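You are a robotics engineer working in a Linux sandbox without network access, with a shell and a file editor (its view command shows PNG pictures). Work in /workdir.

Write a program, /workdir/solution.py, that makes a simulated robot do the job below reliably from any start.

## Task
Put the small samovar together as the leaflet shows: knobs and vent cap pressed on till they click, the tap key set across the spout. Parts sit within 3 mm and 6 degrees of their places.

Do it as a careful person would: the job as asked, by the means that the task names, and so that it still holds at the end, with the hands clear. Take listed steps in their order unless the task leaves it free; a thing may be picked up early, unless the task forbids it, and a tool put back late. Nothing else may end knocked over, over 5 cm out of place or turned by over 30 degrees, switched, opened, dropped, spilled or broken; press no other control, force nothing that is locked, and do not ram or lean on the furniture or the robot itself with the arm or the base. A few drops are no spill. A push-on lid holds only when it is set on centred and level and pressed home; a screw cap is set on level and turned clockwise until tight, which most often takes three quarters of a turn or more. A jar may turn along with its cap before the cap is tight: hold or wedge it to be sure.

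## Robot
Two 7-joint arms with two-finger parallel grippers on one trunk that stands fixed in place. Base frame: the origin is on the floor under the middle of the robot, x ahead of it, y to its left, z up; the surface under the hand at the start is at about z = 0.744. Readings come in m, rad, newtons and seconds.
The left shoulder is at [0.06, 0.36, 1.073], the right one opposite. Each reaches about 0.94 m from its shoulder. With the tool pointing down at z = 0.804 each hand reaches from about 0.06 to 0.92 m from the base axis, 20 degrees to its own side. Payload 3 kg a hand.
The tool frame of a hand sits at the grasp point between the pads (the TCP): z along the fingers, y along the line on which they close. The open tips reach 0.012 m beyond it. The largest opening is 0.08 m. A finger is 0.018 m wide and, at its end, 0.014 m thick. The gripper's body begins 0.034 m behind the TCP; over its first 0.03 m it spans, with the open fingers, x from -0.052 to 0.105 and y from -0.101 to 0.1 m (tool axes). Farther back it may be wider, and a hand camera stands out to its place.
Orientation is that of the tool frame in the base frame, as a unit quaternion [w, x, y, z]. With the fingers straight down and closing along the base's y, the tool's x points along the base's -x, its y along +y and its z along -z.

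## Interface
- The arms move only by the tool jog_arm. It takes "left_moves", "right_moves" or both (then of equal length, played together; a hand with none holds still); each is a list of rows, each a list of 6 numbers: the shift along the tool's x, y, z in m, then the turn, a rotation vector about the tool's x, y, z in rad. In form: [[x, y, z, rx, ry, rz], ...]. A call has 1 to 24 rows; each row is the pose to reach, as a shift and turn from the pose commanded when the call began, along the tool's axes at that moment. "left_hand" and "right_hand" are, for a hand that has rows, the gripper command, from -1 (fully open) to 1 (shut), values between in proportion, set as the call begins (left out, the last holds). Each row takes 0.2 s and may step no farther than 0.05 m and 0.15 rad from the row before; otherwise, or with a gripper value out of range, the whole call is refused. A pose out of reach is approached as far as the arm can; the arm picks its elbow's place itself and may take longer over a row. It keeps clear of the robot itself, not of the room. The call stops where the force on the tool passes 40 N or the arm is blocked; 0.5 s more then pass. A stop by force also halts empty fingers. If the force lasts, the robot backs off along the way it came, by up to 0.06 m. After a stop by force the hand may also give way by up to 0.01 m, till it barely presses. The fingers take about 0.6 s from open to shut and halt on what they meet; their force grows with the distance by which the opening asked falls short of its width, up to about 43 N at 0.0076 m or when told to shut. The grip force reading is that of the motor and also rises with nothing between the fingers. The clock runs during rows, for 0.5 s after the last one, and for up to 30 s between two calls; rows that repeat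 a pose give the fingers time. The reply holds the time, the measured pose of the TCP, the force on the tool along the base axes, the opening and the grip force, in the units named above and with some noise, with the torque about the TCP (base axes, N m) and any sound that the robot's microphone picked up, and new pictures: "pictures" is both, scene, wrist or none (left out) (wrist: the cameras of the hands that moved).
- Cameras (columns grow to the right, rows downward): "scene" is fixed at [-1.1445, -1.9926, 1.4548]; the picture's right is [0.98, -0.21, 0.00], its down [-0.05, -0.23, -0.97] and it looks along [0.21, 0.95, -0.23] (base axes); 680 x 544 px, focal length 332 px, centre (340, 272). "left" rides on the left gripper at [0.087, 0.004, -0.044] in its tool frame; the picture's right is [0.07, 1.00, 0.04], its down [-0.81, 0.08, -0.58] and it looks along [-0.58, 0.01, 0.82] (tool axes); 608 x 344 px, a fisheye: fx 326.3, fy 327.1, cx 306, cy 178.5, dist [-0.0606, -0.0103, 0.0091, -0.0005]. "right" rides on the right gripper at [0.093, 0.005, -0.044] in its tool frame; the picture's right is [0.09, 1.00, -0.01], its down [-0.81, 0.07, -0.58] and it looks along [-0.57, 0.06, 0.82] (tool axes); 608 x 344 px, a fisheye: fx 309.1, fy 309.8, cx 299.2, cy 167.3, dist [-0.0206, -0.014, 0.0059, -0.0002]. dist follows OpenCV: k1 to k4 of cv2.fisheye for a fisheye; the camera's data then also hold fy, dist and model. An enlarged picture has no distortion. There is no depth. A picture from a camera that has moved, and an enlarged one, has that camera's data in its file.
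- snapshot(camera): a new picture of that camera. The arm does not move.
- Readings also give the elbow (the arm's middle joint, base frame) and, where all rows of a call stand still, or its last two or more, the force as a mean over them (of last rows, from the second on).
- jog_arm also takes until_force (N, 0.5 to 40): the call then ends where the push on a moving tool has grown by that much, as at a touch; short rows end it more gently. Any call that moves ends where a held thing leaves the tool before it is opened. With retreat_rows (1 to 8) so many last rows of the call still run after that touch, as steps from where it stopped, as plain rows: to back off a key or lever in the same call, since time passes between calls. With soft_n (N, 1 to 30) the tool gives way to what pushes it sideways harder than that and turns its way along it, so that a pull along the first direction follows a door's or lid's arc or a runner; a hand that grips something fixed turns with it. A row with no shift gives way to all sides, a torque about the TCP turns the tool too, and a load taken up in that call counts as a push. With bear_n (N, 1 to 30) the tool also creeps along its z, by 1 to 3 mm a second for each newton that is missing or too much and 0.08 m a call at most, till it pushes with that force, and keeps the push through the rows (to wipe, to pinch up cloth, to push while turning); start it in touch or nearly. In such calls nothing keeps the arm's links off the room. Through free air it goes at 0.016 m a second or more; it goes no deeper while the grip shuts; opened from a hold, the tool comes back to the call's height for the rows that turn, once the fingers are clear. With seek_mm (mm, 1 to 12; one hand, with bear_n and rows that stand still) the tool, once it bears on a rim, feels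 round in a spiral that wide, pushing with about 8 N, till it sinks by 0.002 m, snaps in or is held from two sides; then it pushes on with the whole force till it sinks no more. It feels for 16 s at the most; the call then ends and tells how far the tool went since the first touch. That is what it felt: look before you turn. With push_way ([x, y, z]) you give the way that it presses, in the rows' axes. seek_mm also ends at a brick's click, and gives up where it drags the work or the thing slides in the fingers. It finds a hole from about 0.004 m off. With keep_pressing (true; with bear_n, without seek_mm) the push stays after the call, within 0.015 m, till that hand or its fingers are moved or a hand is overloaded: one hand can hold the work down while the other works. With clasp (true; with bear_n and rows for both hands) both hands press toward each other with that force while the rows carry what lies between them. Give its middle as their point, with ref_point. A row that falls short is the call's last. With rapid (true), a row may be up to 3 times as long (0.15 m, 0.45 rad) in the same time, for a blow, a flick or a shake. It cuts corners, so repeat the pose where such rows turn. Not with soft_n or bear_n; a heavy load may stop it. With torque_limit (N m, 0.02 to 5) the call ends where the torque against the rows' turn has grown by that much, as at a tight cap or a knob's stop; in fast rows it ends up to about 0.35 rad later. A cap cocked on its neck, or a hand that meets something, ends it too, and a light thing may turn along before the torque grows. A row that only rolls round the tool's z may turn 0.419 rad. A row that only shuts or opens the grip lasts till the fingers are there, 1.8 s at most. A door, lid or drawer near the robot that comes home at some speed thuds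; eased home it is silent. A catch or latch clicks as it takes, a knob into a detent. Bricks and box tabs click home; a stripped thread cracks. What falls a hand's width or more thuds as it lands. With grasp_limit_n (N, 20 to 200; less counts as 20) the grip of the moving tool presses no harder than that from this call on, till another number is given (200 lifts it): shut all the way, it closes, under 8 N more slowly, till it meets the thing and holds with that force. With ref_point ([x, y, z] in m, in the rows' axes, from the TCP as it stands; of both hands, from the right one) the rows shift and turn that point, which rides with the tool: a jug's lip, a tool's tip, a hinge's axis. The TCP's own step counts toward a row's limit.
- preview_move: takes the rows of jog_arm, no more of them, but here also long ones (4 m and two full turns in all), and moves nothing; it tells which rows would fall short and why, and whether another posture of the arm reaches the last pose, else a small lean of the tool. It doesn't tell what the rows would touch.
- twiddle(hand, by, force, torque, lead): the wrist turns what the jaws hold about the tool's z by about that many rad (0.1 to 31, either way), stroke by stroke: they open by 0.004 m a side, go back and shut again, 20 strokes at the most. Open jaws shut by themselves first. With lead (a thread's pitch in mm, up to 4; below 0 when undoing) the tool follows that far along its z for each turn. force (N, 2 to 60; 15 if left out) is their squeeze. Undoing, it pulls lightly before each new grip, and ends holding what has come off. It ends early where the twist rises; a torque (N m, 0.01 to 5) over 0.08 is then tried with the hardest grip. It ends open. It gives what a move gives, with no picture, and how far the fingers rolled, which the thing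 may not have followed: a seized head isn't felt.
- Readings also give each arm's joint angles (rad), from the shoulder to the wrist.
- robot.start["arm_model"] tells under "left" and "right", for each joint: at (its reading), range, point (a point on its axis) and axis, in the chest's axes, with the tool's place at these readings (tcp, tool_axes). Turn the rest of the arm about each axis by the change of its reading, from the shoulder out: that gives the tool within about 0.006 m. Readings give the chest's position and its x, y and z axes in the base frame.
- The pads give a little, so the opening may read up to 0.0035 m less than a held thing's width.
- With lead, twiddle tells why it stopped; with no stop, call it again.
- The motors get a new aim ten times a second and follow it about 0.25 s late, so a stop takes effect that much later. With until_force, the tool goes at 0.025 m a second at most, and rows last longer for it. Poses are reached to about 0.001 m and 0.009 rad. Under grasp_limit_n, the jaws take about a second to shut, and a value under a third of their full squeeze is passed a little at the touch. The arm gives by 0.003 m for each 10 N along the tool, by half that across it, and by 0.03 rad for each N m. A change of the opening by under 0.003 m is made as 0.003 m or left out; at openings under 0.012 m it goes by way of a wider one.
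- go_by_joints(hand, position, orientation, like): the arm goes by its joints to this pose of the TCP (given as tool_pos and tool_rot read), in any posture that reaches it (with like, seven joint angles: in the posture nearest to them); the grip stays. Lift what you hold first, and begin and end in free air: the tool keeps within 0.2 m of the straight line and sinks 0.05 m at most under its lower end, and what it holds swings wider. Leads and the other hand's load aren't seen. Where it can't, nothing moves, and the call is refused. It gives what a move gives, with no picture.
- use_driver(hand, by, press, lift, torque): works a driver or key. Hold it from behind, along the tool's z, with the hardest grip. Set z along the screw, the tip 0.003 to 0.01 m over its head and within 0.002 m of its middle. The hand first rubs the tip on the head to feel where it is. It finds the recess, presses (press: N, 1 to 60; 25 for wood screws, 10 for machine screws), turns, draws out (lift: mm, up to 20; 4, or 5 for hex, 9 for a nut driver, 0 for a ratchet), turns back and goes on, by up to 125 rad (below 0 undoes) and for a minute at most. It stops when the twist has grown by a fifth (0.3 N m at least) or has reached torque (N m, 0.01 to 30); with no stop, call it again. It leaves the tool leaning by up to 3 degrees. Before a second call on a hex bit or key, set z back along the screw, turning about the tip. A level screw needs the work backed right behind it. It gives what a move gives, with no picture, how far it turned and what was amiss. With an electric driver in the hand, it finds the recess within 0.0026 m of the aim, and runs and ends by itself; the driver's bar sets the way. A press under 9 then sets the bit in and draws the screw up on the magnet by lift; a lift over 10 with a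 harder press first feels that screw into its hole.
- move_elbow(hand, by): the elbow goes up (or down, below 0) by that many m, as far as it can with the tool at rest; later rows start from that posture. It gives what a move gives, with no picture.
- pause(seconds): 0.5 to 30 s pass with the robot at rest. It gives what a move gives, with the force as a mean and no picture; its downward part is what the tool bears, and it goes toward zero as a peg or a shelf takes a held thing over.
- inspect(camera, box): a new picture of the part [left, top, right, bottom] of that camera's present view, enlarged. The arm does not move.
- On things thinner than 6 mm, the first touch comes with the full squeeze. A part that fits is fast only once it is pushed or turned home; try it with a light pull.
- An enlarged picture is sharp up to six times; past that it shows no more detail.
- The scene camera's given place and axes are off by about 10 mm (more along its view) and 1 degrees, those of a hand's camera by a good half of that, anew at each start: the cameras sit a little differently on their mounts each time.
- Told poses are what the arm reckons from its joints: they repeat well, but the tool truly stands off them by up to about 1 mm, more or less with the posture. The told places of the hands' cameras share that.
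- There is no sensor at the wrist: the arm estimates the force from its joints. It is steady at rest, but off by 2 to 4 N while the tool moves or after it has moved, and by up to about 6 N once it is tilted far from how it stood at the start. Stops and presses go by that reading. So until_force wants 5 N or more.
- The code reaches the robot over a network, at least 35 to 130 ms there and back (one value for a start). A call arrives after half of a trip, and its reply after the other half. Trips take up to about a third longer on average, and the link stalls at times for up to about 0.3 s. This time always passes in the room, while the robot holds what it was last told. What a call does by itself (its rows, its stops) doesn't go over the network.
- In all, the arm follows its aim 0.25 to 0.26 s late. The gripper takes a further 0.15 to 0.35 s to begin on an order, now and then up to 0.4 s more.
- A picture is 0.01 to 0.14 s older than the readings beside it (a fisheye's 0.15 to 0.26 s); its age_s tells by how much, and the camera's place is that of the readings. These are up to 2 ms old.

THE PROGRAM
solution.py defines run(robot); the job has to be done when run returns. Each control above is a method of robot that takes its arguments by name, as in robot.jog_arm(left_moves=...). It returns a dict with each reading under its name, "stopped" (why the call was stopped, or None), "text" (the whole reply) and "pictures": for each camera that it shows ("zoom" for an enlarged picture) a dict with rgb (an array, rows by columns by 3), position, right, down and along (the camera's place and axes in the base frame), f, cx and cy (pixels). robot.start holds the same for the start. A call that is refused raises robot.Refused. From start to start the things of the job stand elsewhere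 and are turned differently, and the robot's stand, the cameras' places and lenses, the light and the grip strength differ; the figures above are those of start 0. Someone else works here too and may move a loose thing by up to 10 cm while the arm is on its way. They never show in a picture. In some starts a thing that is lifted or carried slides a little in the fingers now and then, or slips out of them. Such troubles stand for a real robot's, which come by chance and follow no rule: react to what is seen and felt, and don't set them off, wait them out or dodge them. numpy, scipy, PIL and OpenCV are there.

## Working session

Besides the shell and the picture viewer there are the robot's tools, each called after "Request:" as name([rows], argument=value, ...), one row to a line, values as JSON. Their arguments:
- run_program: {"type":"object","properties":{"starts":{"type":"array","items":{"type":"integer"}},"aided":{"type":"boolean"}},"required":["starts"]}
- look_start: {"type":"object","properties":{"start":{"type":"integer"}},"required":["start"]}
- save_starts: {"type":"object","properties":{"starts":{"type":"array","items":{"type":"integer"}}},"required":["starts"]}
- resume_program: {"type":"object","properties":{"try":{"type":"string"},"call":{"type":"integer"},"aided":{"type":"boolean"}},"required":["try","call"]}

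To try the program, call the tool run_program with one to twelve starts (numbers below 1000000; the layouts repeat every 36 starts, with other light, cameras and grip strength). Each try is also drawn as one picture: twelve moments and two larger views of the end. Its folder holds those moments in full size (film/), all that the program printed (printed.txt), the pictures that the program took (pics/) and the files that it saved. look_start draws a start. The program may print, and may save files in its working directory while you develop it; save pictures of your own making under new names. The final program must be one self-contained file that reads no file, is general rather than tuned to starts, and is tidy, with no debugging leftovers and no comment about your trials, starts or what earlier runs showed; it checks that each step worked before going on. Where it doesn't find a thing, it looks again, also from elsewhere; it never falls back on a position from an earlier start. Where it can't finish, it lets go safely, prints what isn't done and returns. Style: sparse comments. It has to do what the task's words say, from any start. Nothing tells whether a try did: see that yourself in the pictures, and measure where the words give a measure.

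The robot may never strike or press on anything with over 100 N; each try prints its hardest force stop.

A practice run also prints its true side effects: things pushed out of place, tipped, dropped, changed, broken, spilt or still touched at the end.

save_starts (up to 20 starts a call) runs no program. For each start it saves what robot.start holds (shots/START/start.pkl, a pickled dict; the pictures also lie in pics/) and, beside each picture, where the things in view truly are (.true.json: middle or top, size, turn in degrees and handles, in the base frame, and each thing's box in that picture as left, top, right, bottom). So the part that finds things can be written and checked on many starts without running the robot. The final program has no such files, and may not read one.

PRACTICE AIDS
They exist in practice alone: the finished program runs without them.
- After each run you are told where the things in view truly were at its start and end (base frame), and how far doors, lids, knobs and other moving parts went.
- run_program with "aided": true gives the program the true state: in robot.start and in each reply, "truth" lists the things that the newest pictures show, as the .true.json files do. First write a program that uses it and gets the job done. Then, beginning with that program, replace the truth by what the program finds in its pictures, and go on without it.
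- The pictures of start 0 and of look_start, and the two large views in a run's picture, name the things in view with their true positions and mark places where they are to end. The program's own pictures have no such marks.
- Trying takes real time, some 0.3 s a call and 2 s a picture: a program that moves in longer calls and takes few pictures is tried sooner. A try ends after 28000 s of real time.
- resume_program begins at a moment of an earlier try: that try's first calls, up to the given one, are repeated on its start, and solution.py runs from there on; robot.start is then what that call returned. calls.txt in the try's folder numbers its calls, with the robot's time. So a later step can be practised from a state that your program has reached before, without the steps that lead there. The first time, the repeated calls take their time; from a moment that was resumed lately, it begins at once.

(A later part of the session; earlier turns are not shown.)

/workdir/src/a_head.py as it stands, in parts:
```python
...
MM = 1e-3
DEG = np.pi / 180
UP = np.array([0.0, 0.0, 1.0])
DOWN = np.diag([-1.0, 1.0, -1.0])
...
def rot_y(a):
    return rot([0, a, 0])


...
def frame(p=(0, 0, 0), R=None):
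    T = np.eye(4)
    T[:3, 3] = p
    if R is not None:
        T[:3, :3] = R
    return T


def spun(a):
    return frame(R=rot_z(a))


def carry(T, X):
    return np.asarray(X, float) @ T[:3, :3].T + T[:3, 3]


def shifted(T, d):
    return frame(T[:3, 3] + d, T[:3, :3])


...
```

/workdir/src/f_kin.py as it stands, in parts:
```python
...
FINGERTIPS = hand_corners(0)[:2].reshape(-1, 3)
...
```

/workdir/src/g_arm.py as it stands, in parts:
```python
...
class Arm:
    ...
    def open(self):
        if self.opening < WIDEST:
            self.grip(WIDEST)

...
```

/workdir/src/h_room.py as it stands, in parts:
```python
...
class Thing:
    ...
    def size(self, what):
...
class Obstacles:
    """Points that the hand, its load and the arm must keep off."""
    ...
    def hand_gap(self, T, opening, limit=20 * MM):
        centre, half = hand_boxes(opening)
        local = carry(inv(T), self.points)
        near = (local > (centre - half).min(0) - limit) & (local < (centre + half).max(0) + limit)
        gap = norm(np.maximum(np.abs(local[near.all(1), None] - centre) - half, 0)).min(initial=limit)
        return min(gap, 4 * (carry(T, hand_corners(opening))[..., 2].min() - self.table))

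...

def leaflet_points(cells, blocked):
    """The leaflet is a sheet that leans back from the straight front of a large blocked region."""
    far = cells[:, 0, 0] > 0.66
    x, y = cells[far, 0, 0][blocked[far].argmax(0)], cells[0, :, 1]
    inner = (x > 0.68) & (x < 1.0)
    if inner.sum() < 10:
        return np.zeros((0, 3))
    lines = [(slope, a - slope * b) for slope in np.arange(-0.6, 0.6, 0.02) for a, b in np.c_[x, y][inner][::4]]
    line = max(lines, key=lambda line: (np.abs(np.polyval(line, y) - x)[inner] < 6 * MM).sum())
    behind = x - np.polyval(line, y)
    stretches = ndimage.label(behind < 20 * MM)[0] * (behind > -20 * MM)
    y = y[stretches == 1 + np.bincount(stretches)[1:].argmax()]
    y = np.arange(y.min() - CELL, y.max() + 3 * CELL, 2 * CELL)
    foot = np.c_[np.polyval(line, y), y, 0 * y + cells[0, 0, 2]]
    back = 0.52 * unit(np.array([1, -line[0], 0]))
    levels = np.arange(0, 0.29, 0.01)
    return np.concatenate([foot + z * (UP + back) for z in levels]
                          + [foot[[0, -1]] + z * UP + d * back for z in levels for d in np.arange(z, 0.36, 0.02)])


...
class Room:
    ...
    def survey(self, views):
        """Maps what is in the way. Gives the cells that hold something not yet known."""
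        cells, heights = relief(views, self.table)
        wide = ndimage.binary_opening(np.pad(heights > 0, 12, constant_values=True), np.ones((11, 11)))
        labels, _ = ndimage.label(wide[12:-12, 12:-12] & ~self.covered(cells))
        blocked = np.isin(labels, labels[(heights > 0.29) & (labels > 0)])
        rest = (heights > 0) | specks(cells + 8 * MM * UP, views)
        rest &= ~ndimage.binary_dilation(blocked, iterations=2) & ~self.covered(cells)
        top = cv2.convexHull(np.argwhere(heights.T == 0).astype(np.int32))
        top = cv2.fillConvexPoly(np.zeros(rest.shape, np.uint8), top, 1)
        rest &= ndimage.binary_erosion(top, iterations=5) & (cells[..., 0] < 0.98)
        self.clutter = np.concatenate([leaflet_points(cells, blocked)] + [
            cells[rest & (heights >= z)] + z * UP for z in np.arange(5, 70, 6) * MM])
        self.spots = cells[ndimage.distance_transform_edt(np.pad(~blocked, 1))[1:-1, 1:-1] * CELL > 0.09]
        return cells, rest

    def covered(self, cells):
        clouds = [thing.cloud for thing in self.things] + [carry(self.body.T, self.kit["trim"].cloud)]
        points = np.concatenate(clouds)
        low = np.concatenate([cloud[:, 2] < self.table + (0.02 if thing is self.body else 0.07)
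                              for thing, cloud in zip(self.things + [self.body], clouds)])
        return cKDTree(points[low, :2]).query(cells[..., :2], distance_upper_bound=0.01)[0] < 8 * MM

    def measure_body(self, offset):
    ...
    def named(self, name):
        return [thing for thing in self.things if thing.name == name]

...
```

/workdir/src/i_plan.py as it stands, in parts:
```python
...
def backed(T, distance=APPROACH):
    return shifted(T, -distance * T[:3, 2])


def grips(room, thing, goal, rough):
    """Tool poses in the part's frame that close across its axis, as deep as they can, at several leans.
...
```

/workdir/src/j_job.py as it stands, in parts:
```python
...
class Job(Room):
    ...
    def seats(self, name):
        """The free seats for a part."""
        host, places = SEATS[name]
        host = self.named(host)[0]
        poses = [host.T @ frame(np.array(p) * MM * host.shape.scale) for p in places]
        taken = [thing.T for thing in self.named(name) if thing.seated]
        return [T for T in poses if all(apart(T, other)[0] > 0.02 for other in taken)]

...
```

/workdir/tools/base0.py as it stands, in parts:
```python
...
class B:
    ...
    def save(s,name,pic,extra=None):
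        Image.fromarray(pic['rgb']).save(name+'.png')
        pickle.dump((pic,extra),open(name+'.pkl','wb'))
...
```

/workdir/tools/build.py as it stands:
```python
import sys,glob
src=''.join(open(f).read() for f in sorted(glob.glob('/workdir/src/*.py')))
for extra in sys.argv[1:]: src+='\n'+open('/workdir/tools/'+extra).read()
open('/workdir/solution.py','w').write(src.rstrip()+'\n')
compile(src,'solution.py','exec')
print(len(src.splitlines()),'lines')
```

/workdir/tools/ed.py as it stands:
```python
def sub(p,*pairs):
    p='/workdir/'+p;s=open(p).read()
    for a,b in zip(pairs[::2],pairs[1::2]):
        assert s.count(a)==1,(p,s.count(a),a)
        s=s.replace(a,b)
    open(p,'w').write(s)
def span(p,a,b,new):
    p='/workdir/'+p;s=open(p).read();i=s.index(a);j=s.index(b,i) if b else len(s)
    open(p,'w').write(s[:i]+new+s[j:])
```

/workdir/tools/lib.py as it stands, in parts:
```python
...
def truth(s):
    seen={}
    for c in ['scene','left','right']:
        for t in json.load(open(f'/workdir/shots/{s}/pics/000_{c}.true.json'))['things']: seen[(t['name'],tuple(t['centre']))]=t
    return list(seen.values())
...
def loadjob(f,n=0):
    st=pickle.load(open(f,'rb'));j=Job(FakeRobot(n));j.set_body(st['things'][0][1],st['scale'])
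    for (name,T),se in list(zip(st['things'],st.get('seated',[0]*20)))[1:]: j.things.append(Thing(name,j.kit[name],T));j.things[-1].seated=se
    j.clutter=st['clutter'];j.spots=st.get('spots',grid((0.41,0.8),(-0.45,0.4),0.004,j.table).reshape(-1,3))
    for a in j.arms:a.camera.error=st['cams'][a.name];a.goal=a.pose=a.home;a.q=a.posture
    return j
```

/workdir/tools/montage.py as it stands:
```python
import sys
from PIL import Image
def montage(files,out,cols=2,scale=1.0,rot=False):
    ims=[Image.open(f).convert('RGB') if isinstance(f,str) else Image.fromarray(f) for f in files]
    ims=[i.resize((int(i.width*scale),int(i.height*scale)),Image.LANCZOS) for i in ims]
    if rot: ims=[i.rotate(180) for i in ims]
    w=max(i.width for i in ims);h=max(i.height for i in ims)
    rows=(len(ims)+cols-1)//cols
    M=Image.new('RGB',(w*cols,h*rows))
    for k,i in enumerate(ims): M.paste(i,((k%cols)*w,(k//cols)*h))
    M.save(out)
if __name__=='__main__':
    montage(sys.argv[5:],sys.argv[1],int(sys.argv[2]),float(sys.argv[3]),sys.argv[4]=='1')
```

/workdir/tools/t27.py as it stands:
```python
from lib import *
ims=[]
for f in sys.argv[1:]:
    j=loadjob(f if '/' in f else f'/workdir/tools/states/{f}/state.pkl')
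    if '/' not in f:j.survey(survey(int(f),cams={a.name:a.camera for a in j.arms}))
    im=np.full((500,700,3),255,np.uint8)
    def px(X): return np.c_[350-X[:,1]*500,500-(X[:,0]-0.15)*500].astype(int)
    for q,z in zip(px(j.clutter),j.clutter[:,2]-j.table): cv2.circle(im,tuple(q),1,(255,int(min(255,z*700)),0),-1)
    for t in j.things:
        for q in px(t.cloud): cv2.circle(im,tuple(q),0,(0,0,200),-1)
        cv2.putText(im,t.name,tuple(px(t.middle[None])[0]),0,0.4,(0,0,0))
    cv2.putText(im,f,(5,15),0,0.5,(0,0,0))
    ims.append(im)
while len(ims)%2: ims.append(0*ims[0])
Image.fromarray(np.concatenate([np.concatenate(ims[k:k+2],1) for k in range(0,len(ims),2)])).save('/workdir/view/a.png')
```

View /workdir/view/a.png

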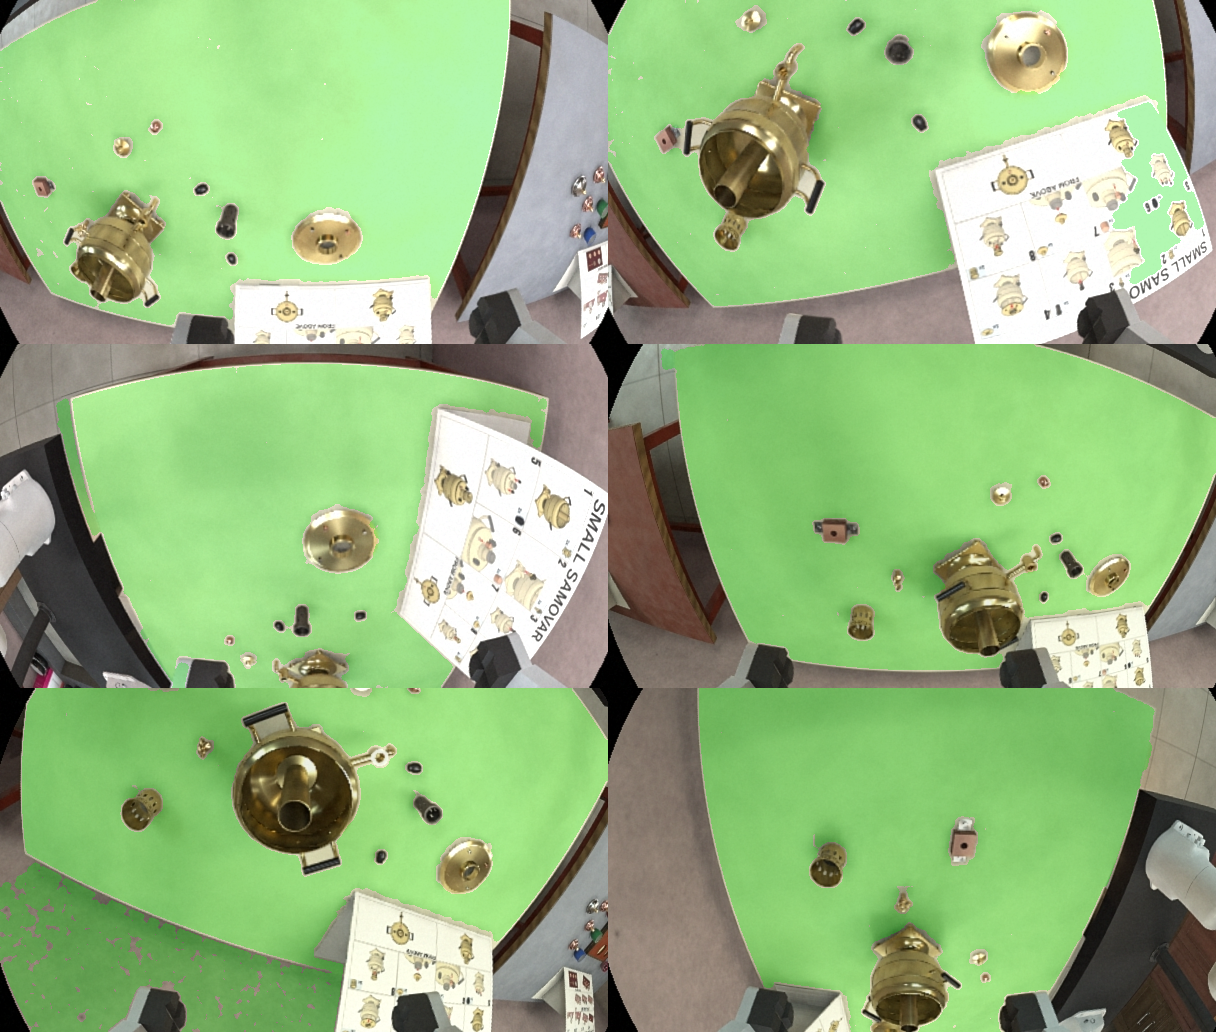

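```bash
cd /workdir/tools && python - <<'E'
from ed import *
sub('src/h_room.py','''        return cKDTree(points[low, :2]).query(cells[..., :2], distance_upper_bound=0.01)[0] < 8 * MM
''','''        near = cKDTree(points[low, :2]).query(cells[..., :2], distance_upper_bound=0.01)[0] < 8 * MM
        return ndimage.binary_fill_holes(near)
''')
E
python t27.py 0 1 2 3 4 5 6 7 8 9 10 11; python - <<'E'
from lib import *
for s in range(12): print(s,sorted(set(t['name'] for t in truth(s))) if s in(0,10) else '', [(np.round(t['centre'],3).tolist(),np.round(t['size'],3).tolist()) for t in truth(s) if 'key' in t['name']])
im=Image.open('/workdir/view/a.png');a=np.array(im);a=np.concatenate([a[:1500],a[1500:]],1);Image.fromarray(a).resize((1870,1000),Image.LANCZOS).save('/workdir/view/a.png')
E
```

```text
0 ['black lid knob', 'charcoal basket', 'chimney damper', 'copper vent cap', 'pierced crown', 'samovar body', 'samovar lid ring', 'small samovar leaflet', 'trefoil tap key'] [([0.796, -0.496, 0.771], [0.032, 0.018, 0.054])]
1  [([0.633, -0.156, 0.777], [0.034, 0.018, 0.056])]
2  [([0.714, -0.233, 0.774], [0.032, 0.017, 0.053])]
3  [([0.653, -0.3, 0.773], [0.035, 0.019, 0.058])]
4  [([0.875, -0.176, 0.765], [0.033, 0.018, 0.055])]
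5  [([0.707, -0.187, 0.777], [0.034, 0.019, 0.057])]
6  [([0.852, -0.205, 0.757], [0.033, 0.018, 0.054])]
7  [([0.675, -0.32, 0.772], [0.033, 0.018, 0.056])]
8  [([0.787, -0.193, 0.772], [0.034, 0.019, 0.057])]
9  [([0.469, -0.236, 0.762], [0.031, 0.017, 0.051])]
10 ['black lid knob', 'charcoal basket', 'chimney damper', 'copper vent cap', 'pierced crown', 'samovar body', 'samovar lid ring', 'trefoil tap key'] [([0.676, -0.258, 0.763], [0.031, 0.017, 0.051])]
11  [([0.756, -0.27, 0.773], [0.033, 0.018, 0.055])]
```

View /workdir/view/a.png

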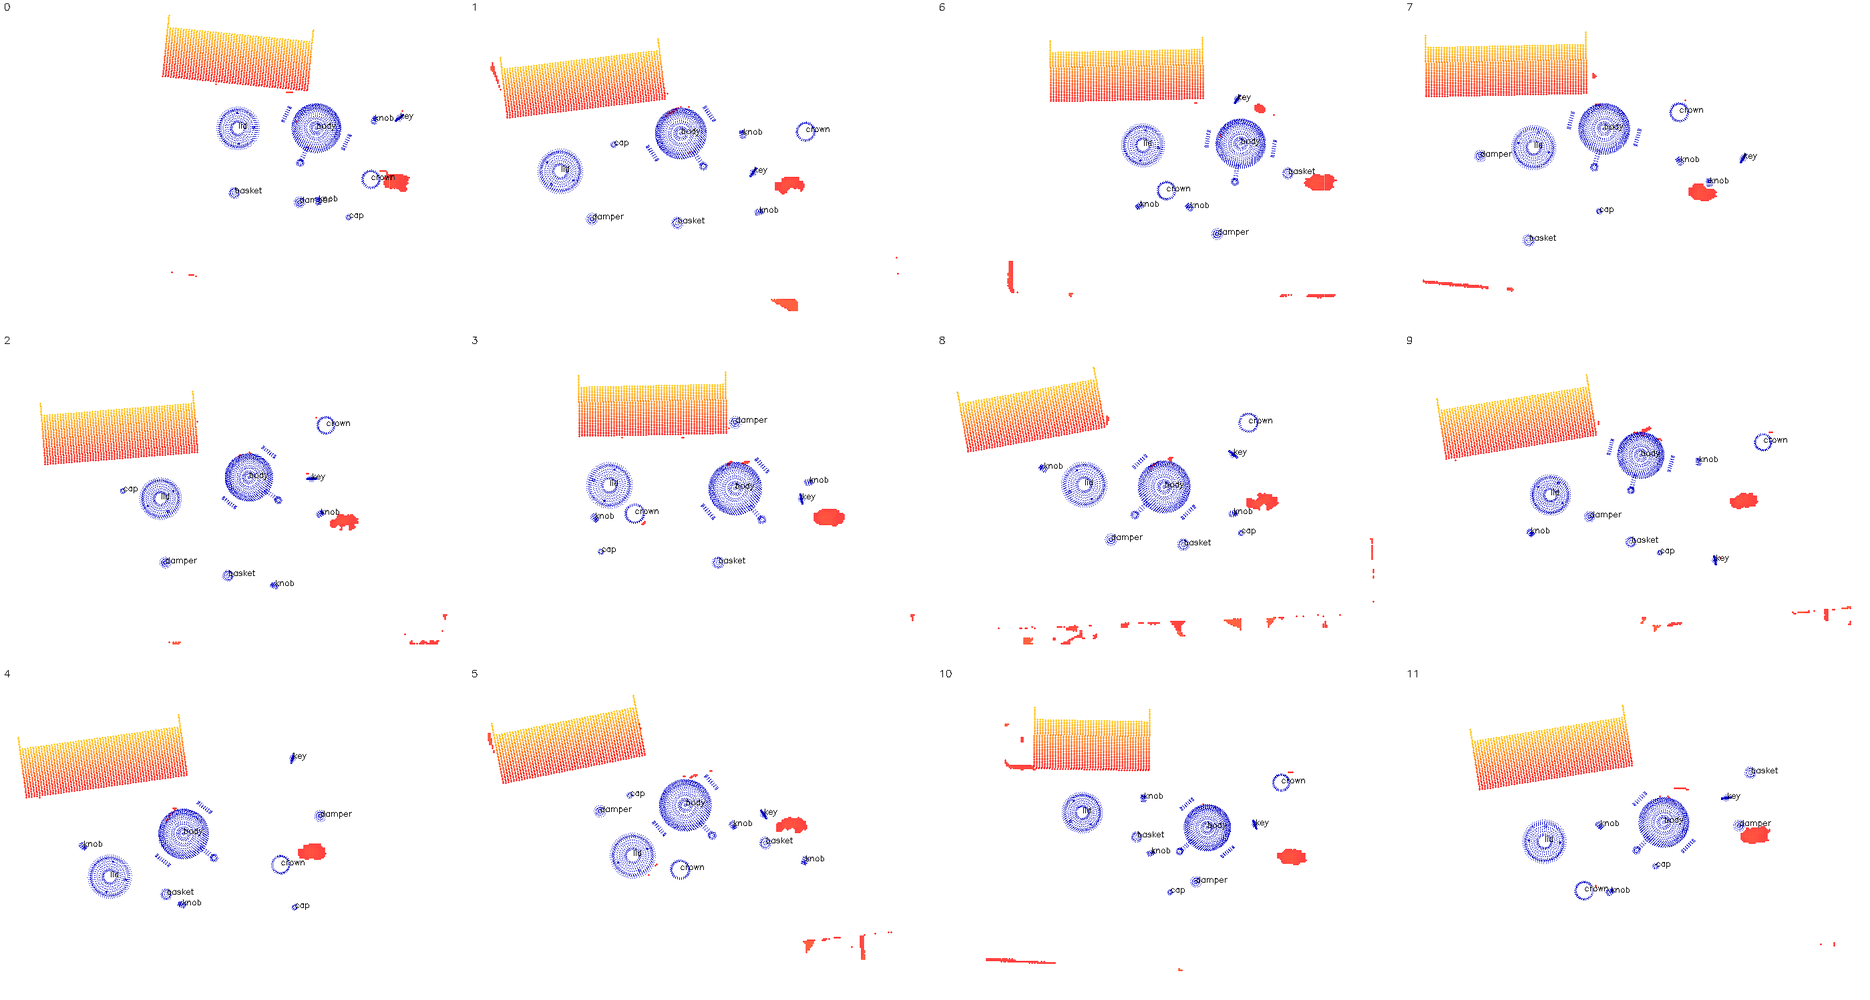

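```bash
cd /workdir/tools && python - <<'E'
from ed import *
sub('src/h_room.py','def leaflet_points(cells, blocked):','def leaflet_points(cells, blocked, low):',
'''    behind = x - np.polyval(line, y)
''','''    sill = (low & (np.abs(cells[..., 0] - np.polyval(line, y)) < 8 * MM)).any(0)
    sill = ndimage.binary_dilation(ndimage.binary_opening(sill, np.ones(12)), iterations=3)
    behind = np.where(sill, 0, x - np.polyval(line, y))
''','leaflet_points(cells, blocked)]','leaflet_points(cells, blocked, rest)]')
E
python - <<'E'
from lib import *
for s in range(12):
    j=loadjob(f'/workdir/tools/states/{s}/state.pkl');j.survey(survey(s,cams={a.name:a.camera for a in j.arms}))
    p=j.clutter[j.clutter[:,2]>j.table+0.08];p=p[p[:,2]<j.table+0.095];print(s,np.ptp(p[:,1]).round(3),end='; ')
E
cd .. && python tools/build.py x_debug.py
```

```text
0 0.445; 1 0.488; 2 0.467; 3 0.443; 4 0.499; 5 0.451; 6 0.459; 7 0.483; 8 0.432; 9 0.469; 10 0.451; 11 0.477; 2099 lines
```

Request:
run_program(starts=[3,2,5,4,6,7,9,10,11], aided=true)

```text
start 3: the program ran to its end; ended at 1152 s after 537 calls; force stops 0; side effects: none; picture: runs/017_start3/film.png
truly, at the start (base frame, m): trefoil tap key middle [0.653, -0.3, 0.773], turned 12.0 degrees; charcoal basket middle [0.462, -0.051, 0.777], turned -36.0 degrees; samovar lid ring middle [0.694, 0.275, 0.759], turned 162.0 degrees; chimney damper middle [0.883, -0.102, 0.757], turned 6.0 degrees; pierced crown middle [0.609, 0.199, 0.777], turned 89.0 degrees; black lid knob middle [0.703, -0.322, 0.753], turned 104.0 degrees; black lid knob middle [0.596, 0.319, 0.753], turned 40.0 degrees; copper vent cap middle [0.495, 0.3, 0.752], turned 137.0 degrees; samovar body middle [0.656, -0.127,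 0.859], turned -49.0 degrees
truly, at the end (base frame, m): trefoil tap key middle [0.475, -0.174, 0.853], turned -53.0 degrees; charcoal basket middle [0.573, -0.099, 0.954], turned -25.0 degrees; samovar lid ring middle [0.573, -0.099, 0.941], turned -52.0 degrees; chimney damper middle [0.574, -0.099, 0.992], turned -142.0 degrees; pierced crown middle [0.573, -0.099, 0.972], turned 67.0 degrees; black lid knob middle [0.603, -0.139, 0.951], turned 19.0 degrees; black lid knob middle [0.543, -0.06, 0.951], turned 142.0 degrees; copper vent cap middle [0.534, -0.13, 0.947], turned 115.0 degrees
knob: it is no longer where it was
damper: no way was found to bring it to its seat
damper: the body did not get to its new place
damper: no way was found to bring it to its seat
damper: the body did not get to its new place
damper: the body did not get to its new place
The samovar is put together.

start 2: the program ran to its end; ended at 817 s after 387 calls; force stops 0; side effects: none; picture: runs/017_start2/film.png
truly, at the start (base frame, m): trefoil tap key middle [0.714, -0.233, 0.774], turned -89.0 degrees; charcoal basket middle [0.423, 0.017, 0.777], turned -121.0 degrees; samovar lid ring middle [0.654, 0.219, 0.761], turned -60.0 degrees; chimney damper middle [0.462, 0.205, 0.759], turned -7.0 degrees; pierced crown middle [0.874, -0.276, 0.777], turned -52.0 degrees; black lid knob middle [0.608, -0.259, 0.756], turned 122.0 degrees; black lid knob middle [0.393, -0.122, 0.756], turned -116.0 degrees; copper vent cap middle [0.677, 0.332, 0.755], turned -132.0 degrees; samovar body middle [0.696, -0.074, 0.852], turned -38.0 degrees
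truly, at the end (base frame, m): trefoil tap key middle [0.648, -0.136, 0.846], turned -38.0 degrees; charcoal basket middle [0.718, -0.046, 0.938], turned -99.0 degrees; samovar lid ring middle [0.718, -0.048, 0.926], turned -38.0 degrees; chimney damper middle [0.718, -0.047, 0.972], turned -39.0 degrees; pierced crown middle [0.718, -0.047, 0.954], turned -25.0 degrees; black lid knob middle [0.754, -0.075, 0.935], turned -68.0 degrees; black lid knob middle [0.683, -0.02, 0.935], turned -126.0 degrees; copper vent cap middle [0.691, -0.083, 0.931], turned -106.0 degrees
knob: it is not in the fingers
crown: it is not in the fingers
The samovar is put together.

start 5: the program ran to its end; ended at 885 s after 390 calls; force stops 0; side effects: none; picture: runs/017_start5/film.png
truly, at the start (base frame, m): trefoil tap key middle [0.707, -0.187, 0.777], turned 34.0 degrees; charcoal basket middle [0.621, -0.192, 0.781], turned 3.0 degrees; samovar lid ring middle [0.583, 0.205, 0.764], turned -65.0 degrees; chimney damper middle [0.716, 0.303, 0.762], turned -103.0 degrees; pierced crown middle [0.541, 0.063, 0.781], turned -101.0 degrees; black lid knob middle [0.568, -0.311, 0.758], turned -24.0 degrees; black lid knob middle [0.674, -0.095, 0.758], turned 29.0 degrees; copper vent cap middle [0.764, 0.214, 0.757], turned -124.0 degrees; samovar body middle [0.707, 0.023, 0.862], turned -49.0 degrees
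truly, at the end (base frame, m): trefoil tap key middle [0.644, -0.032, 0.856], turned -49.0 degrees; charcoal basket middle [0.735, 0.049, 0.955], turned 29.0 degrees; samovar lid ring middle [0.736, 0.048, 0.942], turned -49.0 degrees; chimney damper middle [0.736, 0.049, 0.993], turned -122.0 degrees; pierced crown middle [0.736, 0.049, 0.973], turned -90.0 degrees; black lid knob middle [0.704, 0.085, 0.952], turned 175.0 degrees; black lid knob middle [0.768, 0.012, 0.952], turned -90.0 degrees; copper vent cap middle [0.699, 0.016, 0.948], turned -23.0 degrees
key: it is not in the fingers
The samovar is put together.

start 4: the program ran to its end; ended at 802 s after 402 calls; force stops 0; side effects: none; picture: runs/017_start4/film.png
truly, at the start (base frame, m): trefoil tap key middle [0.875, -0.176, 0.765], turned 165.0 degrees; charcoal basket middle [0.467, 0.202, 0.768], turned 118.0 degrees; samovar lid ring middle [0.52, 0.371, 0.752], turned -12.0 degrees; chimney damper middle [0.702, -0.259, 0.75], turned -38.0 degrees; pierced crown middle [0.556, -0.141, 0.768], turned -170.0 degrees; black lid knob middle [0.612, 0.451, 0.746], turned 47.0 degrees; black lid knob middle [0.436, 0.155, 0.746], turned -109.0 degrees; copper vent cap middle [0.428, -0.183, 0.745], turned 34.0 degrees; samovar body middle [0.627, 0.122, 0.846], turned -38.0 degrees
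truly, at the end (base frame, m): trefoil tap key middle [0.576, 0.059, 0.84], turned 142.0 degrees; charcoal basket middle [0.649, 0.151, 0.935], turned 125.0 degrees; samovar lid ring middle [0.649, 0.151, 0.923], turned -38.0 degrees; chimney damper middle [0.65, 0.151, 0.972], turned -86.0 degrees; pierced crown middle [0.649, 0.151, 0.952], turned -148.0 degrees; black lid knob middle [0.612, 0.18, 0.933], turned -79.0 degrees; black lid knob middle [0.686, 0.122, 0.933], turned -68.0 degrees; copper vent cap middle [0.62, 0.114, 0.929], turned 43.0 degrees
knob: it is not in the fingers
damper: it is not in the fingers
The samovar is put together.

start 6: the program ran to its end; ended at 771 s after 398 calls; force stops 0; side effects: none; picture: runs/017_start6/film.png
truly, at the start (base frame, m): trefoil tap key middle [0.852, -0.205, 0.757], turned 148.0 degrees; charcoal basket middle [0.63, -0.357, 0.761], turned 179.0 degrees; samovar lid ring middle [0.714, 0.077, 0.745], turned -9.0 degrees; chimney damper middle [0.448, -0.145, 0.743], turned 48.0 degrees; pierced crown middle [0.578, 0.007, 0.761], turned -33.0 degrees; black lid knob middle [0.528, -0.062, 0.739], turned -133.0 degrees; black lid knob middle [0.532, 0.087, 0.739], turned -60.0 degrees; samovar body middle [0.682, -0.212, 0.838], turned -99.0 degrees
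truly, at the end (base frame, m): trefoil tap key middle [0.562, -0.132, 0.832], turned 87.0 degrees; charcoal basket middle [0.678, -0.137, 0.927], turned 176.0 degrees; samovar lid ring middle [0.678, -0.137, 0.914], turned -92.0 degrees; chimney damper middle [0.677, -0.137, 0.963], turned 30.0 degrees; pierced crown middle [0.679, -0.137, 0.943], turned -35.0 degrees; black lid knob middle [0.68, -0.09, 0.924], turned 105.0 degrees; black lid knob middle [0.677, -0.183, 0.924], turned -111.0 degrees; copper vent cap middle [0.632, -0.135, 0.92], turned -28.0 degrees
key: no way was found to bring it to its seat
The samovar is put together.

start 7: the program ran to its end; ended at 3045 s after 1038 calls; force stops 0; side effects: none; picture: runs/017_start7/film.png
truly, at the start (base frame, m): trefoil tap key middle [0.675, -0.32, 0.772], turned -30.0 degrees; charcoal basket middle [0.429, 0.322, 0.776], turned 154.0 degrees; samovar lid ring middle [0.707, 0.307, 0.759], turned 73.0 degrees; chimney damper middle [0.682, 0.467, 0.757], turned -56.0 degrees; pierced crown middle [0.813, -0.129, 0.776], turned -43.0 degrees; black lid knob middle [0.602, -0.219, 0.753], turned -177.0 degrees; black lid knob middle [0.666, -0.13, 0.753], turned -145.0 degrees; copper vent cap middle [0.516, 0.111, 0.752], turned 24.0 degrees; samovar body middle [0.727, 0.105, 0.855], turned -104.0 degrees
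truly, at the end (base frame, m): trefoil tap key middle [0.646, 0.127, 0.849], turned -106.0 degrees; charcoal basket middle [0.763, 0.097, 0.946], turned 124.0 degrees; samovar lid ring middle [0.763, 0.097, 0.934], turned -105.0 degrees; chimney damper middle [0.682, 0.467, 0.757], turned -56.0 degrees; pierced crown middle [0.813, -0.129, 0.776], turned -43.0 degrees; black lid knob middle [0.602, -0.219, 0.753], turned -177.0 degrees; black lid knob middle [0.775, 0.144, 0.943], turned 105.0 degrees; copper vent cap middle [0.516, 0.111, 0.752], turned 24.0 degrees
knob: it is no longer where it was
knob: it is no longer where it was
knob: it is no longer where it was
knob: it is no longer where it was
knob: it is no longer where it was
knob: it is no longer where it was
knob: it is no longer where it was
knob: it is no longer where it was
knob: it is no longer where it was
knob: it is no longer where it was
Stopped: the knob could not be fitted. Not done: knob, cap, damper, crown.

start 9: the program ran to its end; ended at 757 s after 390 calls; force stops 0; side effects: none; picture: runs/017_start9/film.png
truly, at the start (base frame, m): trefoil tap key middle [0.469, -0.236, 0.762], turned -170.0 degrees; charcoal basket middle [0.524, 0.016, 0.765], turned 146.0 degrees; samovar lid ring middle [0.665, 0.257, 0.75], turned 56.0 degrees; chimney damper middle [0.6, 0.14, 0.748], turned 150.0 degrees; pierced crown middle [0.823, -0.38, 0.765], turned 87.0 degrees; black lid knob middle [0.765, -0.187, 0.744], turned -172.0 degrees; black lid knob middle [0.551, 0.317, 0.744], turned 44.0 degrees; copper vent cap middle [0.492, -0.071, 0.743], turned -104.0 degrees; samovar body middle [0.752, -0.005, 0.838], turned -106.0 degrees
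truly, at the end (base frame, m): trefoil tap key middle [0.679, 0.016, 0.833], turned -105.0 degrees; charcoal basket middle [0.784, -0.015, 0.922], turned 132.0 degrees; samovar lid ring middle [0.665, 0.257, 0.75], turned 56.0 degrees; chimney damper middle [0.6, 0.14, 0.748], turned 150.0 degrees; pierced crown middle [0.823, -0.38, 0.765], turned 87.0 degrees; black lid knob middle [0.765, -0.187, 0.744], turned -172.0 degrees; black lid knob middle [0.551, 0.317, 0.744], turned 44.0 degrees; copper vent cap middle [0.492, -0.071, 0.743], turned -104.0 degrees
lid: no way was found to bring it to its seat
lid: no way was found to bring it to its seat
lid: no way was found to bring it to its seat
lid: no way was found to bring it to its seat
lid: no way was found to bring it to its seat
lid: no way was found to bring it to its seat
lid: no way was found to bring it to its seat
lid: no way was found to bring it to its seat
lid: no way was found to bring it to its seat
lid: no way was found to bring it to its seat
Stopped: the lid could not be fitted. Not done: lid, knob, knob, cap, damper, crown.

start 10: the program ran to its end; ended at 718 s after 378 calls; force stops 0; side effects: none; picture: runs/017_start10/film.png
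truly, at the start (base frame, m): trefoil tap key middle [0.676, -0.258, 0.763], turned 20.0 degrees; charcoal basket middle [0.639, 0.096, 0.766], turned -91.0 degrees; samovar lid ring middle [0.712, 0.259, 0.751], turned -144.0 degrees; chimney damper middle [0.504, -0.081, 0.749], turned -78.0 degrees; pierced crown middle [0.802, -0.337, 0.766], turned -90.0 degrees; black lid knob middle [0.591, 0.053, 0.746], turned 113.0 degrees; black lid knob middle [0.755, 0.076, 0.746], turned -172.0 degrees; copper vent cap middle [0.473, -0.004, 0.744], turned 148.0 degrees; samovar body middle [0.645, -0.09, 0.839], turned -139.0 degrees
truly, at the end (base frame, m): trefoil tap key middle [0.596, -0.033, 0.834], turned -140.0 degrees; charcoal basket middle [0.667, -0.115, 0.922], turned -111.0 degrees; samovar lid ring middle [0.712, 0.259, 0.751], turned -144.0 degrees; chimney damper middle [0.504, -0.081, 0.749], turned -78.0 degrees; pierced crown middle [0.802, -0.337, 0.766], turned -90.0 degrees; black lid knob middle [0.591, 0.053, 0.746], turned 113.0 degrees; black lid knob middle [0.755, 0.076, 0.746], turned -172.0 degrees; copper vent cap middle [0.473, -0.004, 0.744], turned 148.0 degrees
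lid: no way was found to bring it to its seat
lid: no way was found to bring it to its seat
lid: no way was found to bring it to its seat
lid: no way was found to bring it to its seat
lid: no way was found to bring it to its seat
lid: no way was found to bring it to its seat
lid: no way was found to bring it to its seat
lid: no way was found to bring it to its seat
lid: no way was found to bring it to its seat
lid: no way was found to bring it to its seat
Stopped: the lid could not be fitted. Not done: lid, knob, knob, cap, damper, crown.

start 11: the program ran to its end; ended at 590 s after 303 calls; force stops 0; side effects: none; picture: runs/017_start11/film.png
truly, at the start (base frame, m): trefoil tap key middle [0.756, -0.27, 0.773], turned 98.0 degrees; charcoal basket middle [0.832, -0.342, 0.777], turned -174.0 degrees; samovar lid ring middle [0.625, 0.275, 0.76], turned 86.0 degrees; chimney damper middle [0.673, -0.308, 0.758], turned -151.0 degrees; pierced crown middle [0.478, 0.156, 0.777], turned -8.0 degrees; black lid knob middle [0.674, 0.11, 0.755], turned 43.0 degrees; black lid knob middle [0.474, 0.078, 0.755], turned 119.0 degrees; copper vent cap middle [0.551, -0.058, 0.753], turned -29.0 degrees; samovar body middle [0.657, -0.058, 0.855], turned -134.0 degrees
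truly, at the end (base frame, m): trefoil tap key middle [0.599, -0.001, 0.849], turned 46.0 degrees; charcoal basket middle [0.683, -0.083, 0.945], turned -142.0 degrees; samovar lid ring middle [0.683, -0.083, 0.932], turned -134.0 degrees; chimney damper middle [0.683, -0.083, 0.981], turned -150.0 degrees; pierced crown middle [0.684, -0.083, 0.962], turned -23.0 degrees; black lid knob middle [0.716, -0.05, 0.942], turned 72.0 degrees; black lid knob middle [0.65, -0.117, 0.942], turned -146.0 degrees; copper vent cap middle [0.65, -0.051, 0.938], turned -64.0 degrees
The samovar is put together.
```

```bash
cd /workdir/tools && python - <<'E'
from lib import *
for s in (9,10,11):
    j=loadjob(f'/workdir/runs/017_start{s}/state.pkl')
    t=j.named('lid')[0];seat=j.seats('lid')[0]
    print(s,t.shape.scale,len(list(grips(j,t,seat,False))))
    itself = Obstacles(t.shape.cloud, -1)
    for lean in (0,10,20,30):
        R=rot_y(-lean*DEG)@DOWN
        G = backed(frame(t.size("grip") * UP, R), 3 * MM)
        G = shifted(G, max(0, t.size("floor") - carry(G, FINGERTIPS)[:, 2].min()) * UP)
        basket = j.kit["basket"].corners - 4 * MM * UP
        G = shifted(G, max(0, -28.5 * MM - carry(inv(G), basket)[:, 2].min()) / -R[2, 2] * UP)
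        print('  ',lean,G[2,3],itself.hand_gap(G,t.opening),itself.hand_gap(spun(0.8)@G,t.opening))
E
cd ../runs/017_start7; grep -v "go_ \|None None\|search_seats\|follow_body" log.txt | sed 's/F \[[^]]*\]//' | cut -c1-140 | sed -n '40,75p'; cat ../../src/f_kin.py | sed -n 1,40p
```

```text
9 0.9300247313284498 0
   0 0.026915383335590973 0.0007843750539223513 0.0023250618283211233
   10 0.02802784158074555 0.0007843750539223513 0.002631905166160629
   20 0.028726692170357344 0.0007843750539223513 0.002325289797510732
   30 0.028993215086364682 0.0007843750539223513 0.002329944136744972
10 0.9280244991757938 0
   0 0.026884379737224802 0.0007396734735715376 0.0023200612479394814
   10 0.027996837982379383 0.0007396734735715376 0.002628387024112779
   20 0.028695688571991174 0.0007396734735715376 0.00232041749918951
   30 0.028959697284530288 0.0007396734735715376 0.002322260472236783
11 0.9973122302232915 7
   0 0.029333358273844073 0.002288129272880709 0.0038682992809412793
   10 0.03178431106074585 0.002288129272880709 0.005148210068624185
   20 0.03328718004777337 0.002363914793780735 0.005148210068624192
   30 0.033823909824821446 0.0023581121514895226 0.005148210068624185
[182 460s]     jog l grasp=45 [0.6624, -0.1331, 0.7587]  w 0.0175 25.1 
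[187 472s]   fit014 look_at_load knob sup 0.91 d=[ 1.  -0.2  0.4] r=[ 0.1  0.1 -0. ]
[190 476s]     jog l until=7 [0.7731, 0.1484, 0.947]  w 0.0175 24.8 stopped in row 8 (left hand): TOUCH
[190 476s]   press short 1.5
[193 479s]     jog l  [0.7727, 0.1481, 0.946]  w 0.0175 24.8 heard: snap
[194 481s]   pressed True d=[-0.3 -1.1  0.5] r=[-0.2 -0.1 -0.2] [ 6.3 -5.   2.8]
[196 483s] fit knob 
[196 483s]   plan knob [ 0.602  -0.22    0.7518] -> [ 0.5104 -0.0056  0.7518] True left cost 1.8 lean 15/15 3.0s
[202 500s]   fit015 pick knob sup 0.45 d=[-0.4  0.8 -0. ] r=[-0.  0. -0.]
[202 500s] fit FAILED it is no longer where it was
[238 574s] identify knob 0.60 [ 0.6023 -0.22    0.7518] tilt 90
[264 660s] take_stock body 1.00 lid 1.00 crown 0.83 damper 0.87 basket 1.00 knob 1.00 cap 0.81 key 1.00 knob 0.60
[273 704s]   plan knob [ 0.6023 -0.22    0.7518] -> [ 0.5104 -0.0056  0.7518] True left cost 1.8 lean 15/15 3.1s
[278 721s]   fit018 pick knob sup 0.44 d=[-1.2  0.7 -0. ] r=[-0.   0.  -0.1]
[278 721s] fit FAILED it is no longer where it was
[313 794s] identify knob 0.61 [ 0.602  -0.2202  0.7518] tilt 90
[349 935s] take_stock body 1.00 lid 1.00 crown 0.83 damper 0.87 basket 1.00 knob 1.00 cap 0.81 key 1.00 knob 0.61
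[358 961s]   plan knob [ 0.602  -0.2202  0.7518] -> [ 0.5092 -0.0029  0.7518] True right cost 2.3 lean 15/15 3.1s
[365 985s]   fit021 pick knob sup 0.49 d=[0.6 1.4 0. ] r=[ 0.  -0.   0.7]
[365 985s] fit FAILED it is no longer where it was
[401 1059s] identify knob 0.60 [ 0.6021 -0.22    0.7518] tilt 90
[428 1160s] take_stock body 1.00 lid 1.00 crown 0.83 damper 0.87 basket 1.00 knob 1.00 cap 0.81 key 1.00 knob 0.60
[438 1205s]   plan knob [ 0.6021 -0.22    0.7518] -> [ 0.5104 -0.0056  0.7518] True left cost 1.9 lean 15/15 3.2s
[443 1222s]   fit024 pick knob sup 0.46 d=[0.3 0.6 0. ] r=[-0.   0.   0.2]
[443 1222s] fit FAILED it is no longer where it was
[479 1297s] identify knob 0.61 [ 0.602  -0.22    0.7518] tilt 90
[513 1438s] take_stock body 1.00 lid 1.00 crown 0.83 damper 0.87 basket 1.00 knob 1.00 cap 0.81 key 1.00 knob 0.61
[523 1464s]   plan knob [ 0.602  -0.22    0.7518] -> [ 0.5104 -0.0056  0.7518] True left cost 1.8 lean 15/15 3.1s
[528 1480s]   fit027 pick knob sup 0.45 d=[-1.   0.7 -0. ] r=[-0.   0.  -0.1]
[528 1480s] fit FAILED it is no longer where it was
[563 1554s] identify knob 0.61 [ 0.6021 -0.2201  0.7518] tilt 90
[603 1717s] take_stock body 1.00 lid 1.00 crown 0.83 damper 0.87 basket 1.00 knob 1.00 cap 0.81 key 1.00 knob 0.61
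[613 1743s]   plan knob [ 0.6021 -0.2201  0.7518] -> [ 0.5104 -0.0056  0.7518] True left cost 1.5 lean 15/15 3.0s
[618 1760s]   fit030 pick knob sup 0.46 d=[-0.9  0.9 -0. ] r=[-0.  0. -0.]
[618 1760s] fit FAILED it is no longer where it was
[654 1834s] identify knob 0.61 [ 0.6018 -0.2202  0.7518] tilt 90
# ---------------------------------------------------------------- arms

CROSSING = slice(8, 31)


class Chain:
    """An arm's kinematics, for many postures at once."""

    def __init__(self, model, chest):
        self.points = carry(chest, model["point"])
        self.axes = unit(np.array(model["axis"])) @ chest[:3, :3].T
        self.tool = chest @ frame(model["tcp"], rot(rotvec(np.array(model["tool_axes"]).T)))
        self.zero = np.array(model["at"])
        self.low, self.high = np.array(model["range"]).T
        self.shoulder = self.points[0]
        self.side = np.sign(self.shoulder[1])
        self.skews = [np.cross(np.eye(3), axis) for axis in self.axes]

    def forward(self, q):
        """Tool poses, and the joints' points and axes."""
        R, p = np.tile(np.eye(3), (len(q), 1, 1)), np.zeros((len(q), 3))
        P, A = np.empty((2, len(q), 7, 3))
        for j, K in enumerate(self.skews):
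            P[:, j], A[:, j] = R @ self.points[j] + p, R @ self.axes[j]
            t = (q[:, j] - self.zero[j])[:, None, None]
            R = R @ (np.eye(3) + np.sin(t) * K + (1 - np.cos(t)) * (K @ K))
            p = P[:, j] - R @ self.points[j]
        T = np.tile(np.eye(4), (len(q), 1, 1))
        T[:, :3, :3], T[:, :3, 3] = R, p
        return T @ self.tool, P, A

    def follow(self, q, paths):
        """The joint angles along each path of poses, and how much room they keep (rad)."""
        q = np.array(np.broadcast_to(q, (len(paths), 7)))
        track, room = [], []
        for goal in paths.swapaxes(0, 1):
            before = q
            for _ in range(3):
                T, P, A = self.forward(q)
                E = goal[:, :3, :3] @ T[:, :3, :3].swapaxes(1, 2)
```

```bash
cd /workdir/runs/017_start7 && python ../../tools/montage.py /workdir/view/a.png 3 0.8 0 fit015.jpg fit021.jpg fit013.jpg; sed -n 40,143p ../../src/f_kin.py
```

```text
                E = goal[:, :3, :3] @ T[:, :3, :3].swapaxes(1, 2)
                twist = (E - E.swapaxes(1, 2))[:, [2, 0, 1], [1, 2, 0]] / 2
                miss = np.c_[goal[:, :3, 3] - T[:, :3, 3], twist]
                J = np.concatenate([np.cross(A, T[:, None, :3, 3] - P), A], 2)
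                step = J @ np.linalg.solve(J.swapaxes(1, 2) @ J + 1e-5 * np.eye(6), miss[..., None])
                q = q + np.clip(step[..., 0], -0.4, 0.4)
            limits = np.minimum(q - self.low, self.high - q).min(1)
            lost = (norm(miss) > 0.004) | (np.abs(q - before).max(1) > 0.7)
            room.append(np.where(lost, -1, np.minimum(limits, q[:, 3] - STRAIGHT_ELBOW)))
            track.append(q)
        return np.stack(track, 1), np.stack(room, 1)

    def swung(self, q, by):
        """The posture with the same tool pose and the elbow swung round the line to the wrist."""
        T = self.forward(q[None])[0]
        for _ in range(8):
            _, P, A = (x[0] for x in self.forward(q[None]))
            free = np.linalg.svd(np.c_[np.cross(A, T[0, :3, 3] - P), A].T)[2][-1]
            round_line = np.cross(unit(P[5] - P[0]), P[3] - P[0])
            rate = free[:3] @ np.cross(A[:3], P[3] - P[:3]) @ round_line / (round_line @ round_line)
            q = self.follow(q + free * np.clip(by / 8 / rate, -0.4, 0.4), T[None])[0][0, 0]
        return q

    def spheres(self, q):
        """Centres and radii of spheres that cover the links."""
        T, P, A = self.forward(q)
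        wrist, elbow, bulge = P[:, 5], P[:, 3], -self.side * A[:, 5]
        back = A[:, 4] * np.sign(((elbow - wrist) * A[:, 4]).sum(1))[:, None]
        balls = [(T[:, :3, 3] - d * T[:, :3, 2], 0.047) for d in (0.135, 0.16, 0.19, 0.22, 0.245)]
        balls += [(wrist + d * bulge, 0.057) for d in (-0.01, 0.025, 0.055, 0.08)]
        balls += [((wrist + balls[3][0]) / 2, 0.05)]
        balls += [(wrist + d * back + 0.08 * bulge, 0.038) for d in (0.06, 0.1, 0.14)]
        balls += [(wrist + 0.18 * back + 0.04 * bulge, 0.055)]
        balls += [(wrist + d * back, 0.062) for d in (0.22, 0.27, 0.32)]
        balls += [(elbow + d * A[:, 3], 0.07) for d in (-0.05, 0.05)]
        balls += [(elbow + t * (P[:, 0] - elbow), 0.1) for t in (0.4, 0.7, 1)]
        return np.stack([c for c, _ in balls], 1), np.array([r for _, r in balls])

    def stance(self, T):
        """Poses as position, lean and a heading that doesn't wrap within the wrist's range."""
        z = T[..., :3, 2]
        lean = unit(np.cross(-UP, z)) * np.arccos(np.clip(-z[..., 2:], -1, 1))
        x = Rotation.from_rotvec(-lean).apply(-T[..., :3, 0])
        middle = heading((T[..., :3, 3] - 0.2 * z - self.shoulder).T) - self.side * np.pi / 4
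        turn = middle + wrap(heading(x.T) - middle)
        return np.concatenate([T[..., :3, 3], lean, turn[..., None]], -1)

    def paths(self, start, goals, height, draw_in=0.0):
        """Paths that rise, cross over at a height (or one for each step) and come down."""
        b = self.stance(goals)
        a = np.broadcast_to(self.stance(start), b.shape)
        tops = []
        for end, z in zip((a, b), np.atleast_1d(height)[[0, -1]]):
            top = end.copy()
            top[:, 2] = np.maximum(top[:, 2], z)
            inward = unit(self.shoulder[:2] - top[:, :2])
            top[:, :2] += inward * draw_in * (top[:, 2:3] - end[:, 2:3])
            tops.append(top)
        s = np.concatenate([np.linspace(a, tops[0], 8, endpoint=False, axis=1),
                            np.linspace(tops[0], tops[1], 22, endpoint=False, axis=1),
                            np.linspace(tops[1], b, 9, axis=1)], 1)
        if np.ndim(height):
            s[:, CROSSING, 2] = height
        flat = s.reshape(-1, 7)
        T = np.tile(np.eye(4), (len(flat), 1, 1))
        turned = Rotation.from_rotvec(flat[:, 3:6]) * Rotation.from_rotvec(flat[:, 6:] * UP)
        T[:, :3, :3], T[:, :3, 3] = turned.as_matrix() @ DOWN, flat[:, :3]
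        return T.reshape(len(b), -1, 4, 4)


def hand_boxes(opening):
    """Boxes that cover the hand, margins included, as (centre, half size) in the tool frame."""
    y = opening / MM / 2
    fingers = [(-9.5, 9.5, y, y + 15, -7, 10.5), (-7.5, 7.5, y, y + 15, -7, 12.5),
               (-11, 11, y + 4, y + 22, -20, -6), (-12, 12, y + 10, y + 28, -34, -18)]
    boxes = fingers + [(a, b, -d, -c, e, f) for a, b, c, d, e, f in fingers] + [
        (-20, 20, -106, 106, -60, -32.5), (-25, 25, -107, 107, -140, -45),
        (-36, 36, -95, 95, -140, -75), (-55, -25, -20, 20, -90, -44),
        (68, 112, -20, 20, -90, -42), (25, 75, -10, 10, -105, -66)]
    boxes = np.array(boxes).reshape(-1, 3, 2) * MM
    return boxes.mean(2), (boxes[..., 1] - boxes[..., 0]) / 2


def hand_corners(opening):
    centre, half = hand_boxes(opening)
    signs = np.array([(a, b, c) for a in (-1, 1) for b in (-1, 1) for c in (-1, 1)])
    return centre[:, None] + half[:, None] * signs


FINGERTIPS = hand_corners(0)[:2].reshape(-1, 3)


class Fingers:
    """The fingers, as something that hides a held part from the camera."""

    def __init__(self, opening):
        self.centre, self.half = (boxes[:8] for boxes in hand_boxes(opening))

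    def hides(self, X, eye):
        ray = (eye - X)[:, None] + 1e-12
        a, b = ((self.centre + s * self.half - X[:, None]) / ray for s in (-1, 1))
        return (np.maximum(a, b).min(2) > np.minimum(a, b).max(2).clip(0)).any(1)
```

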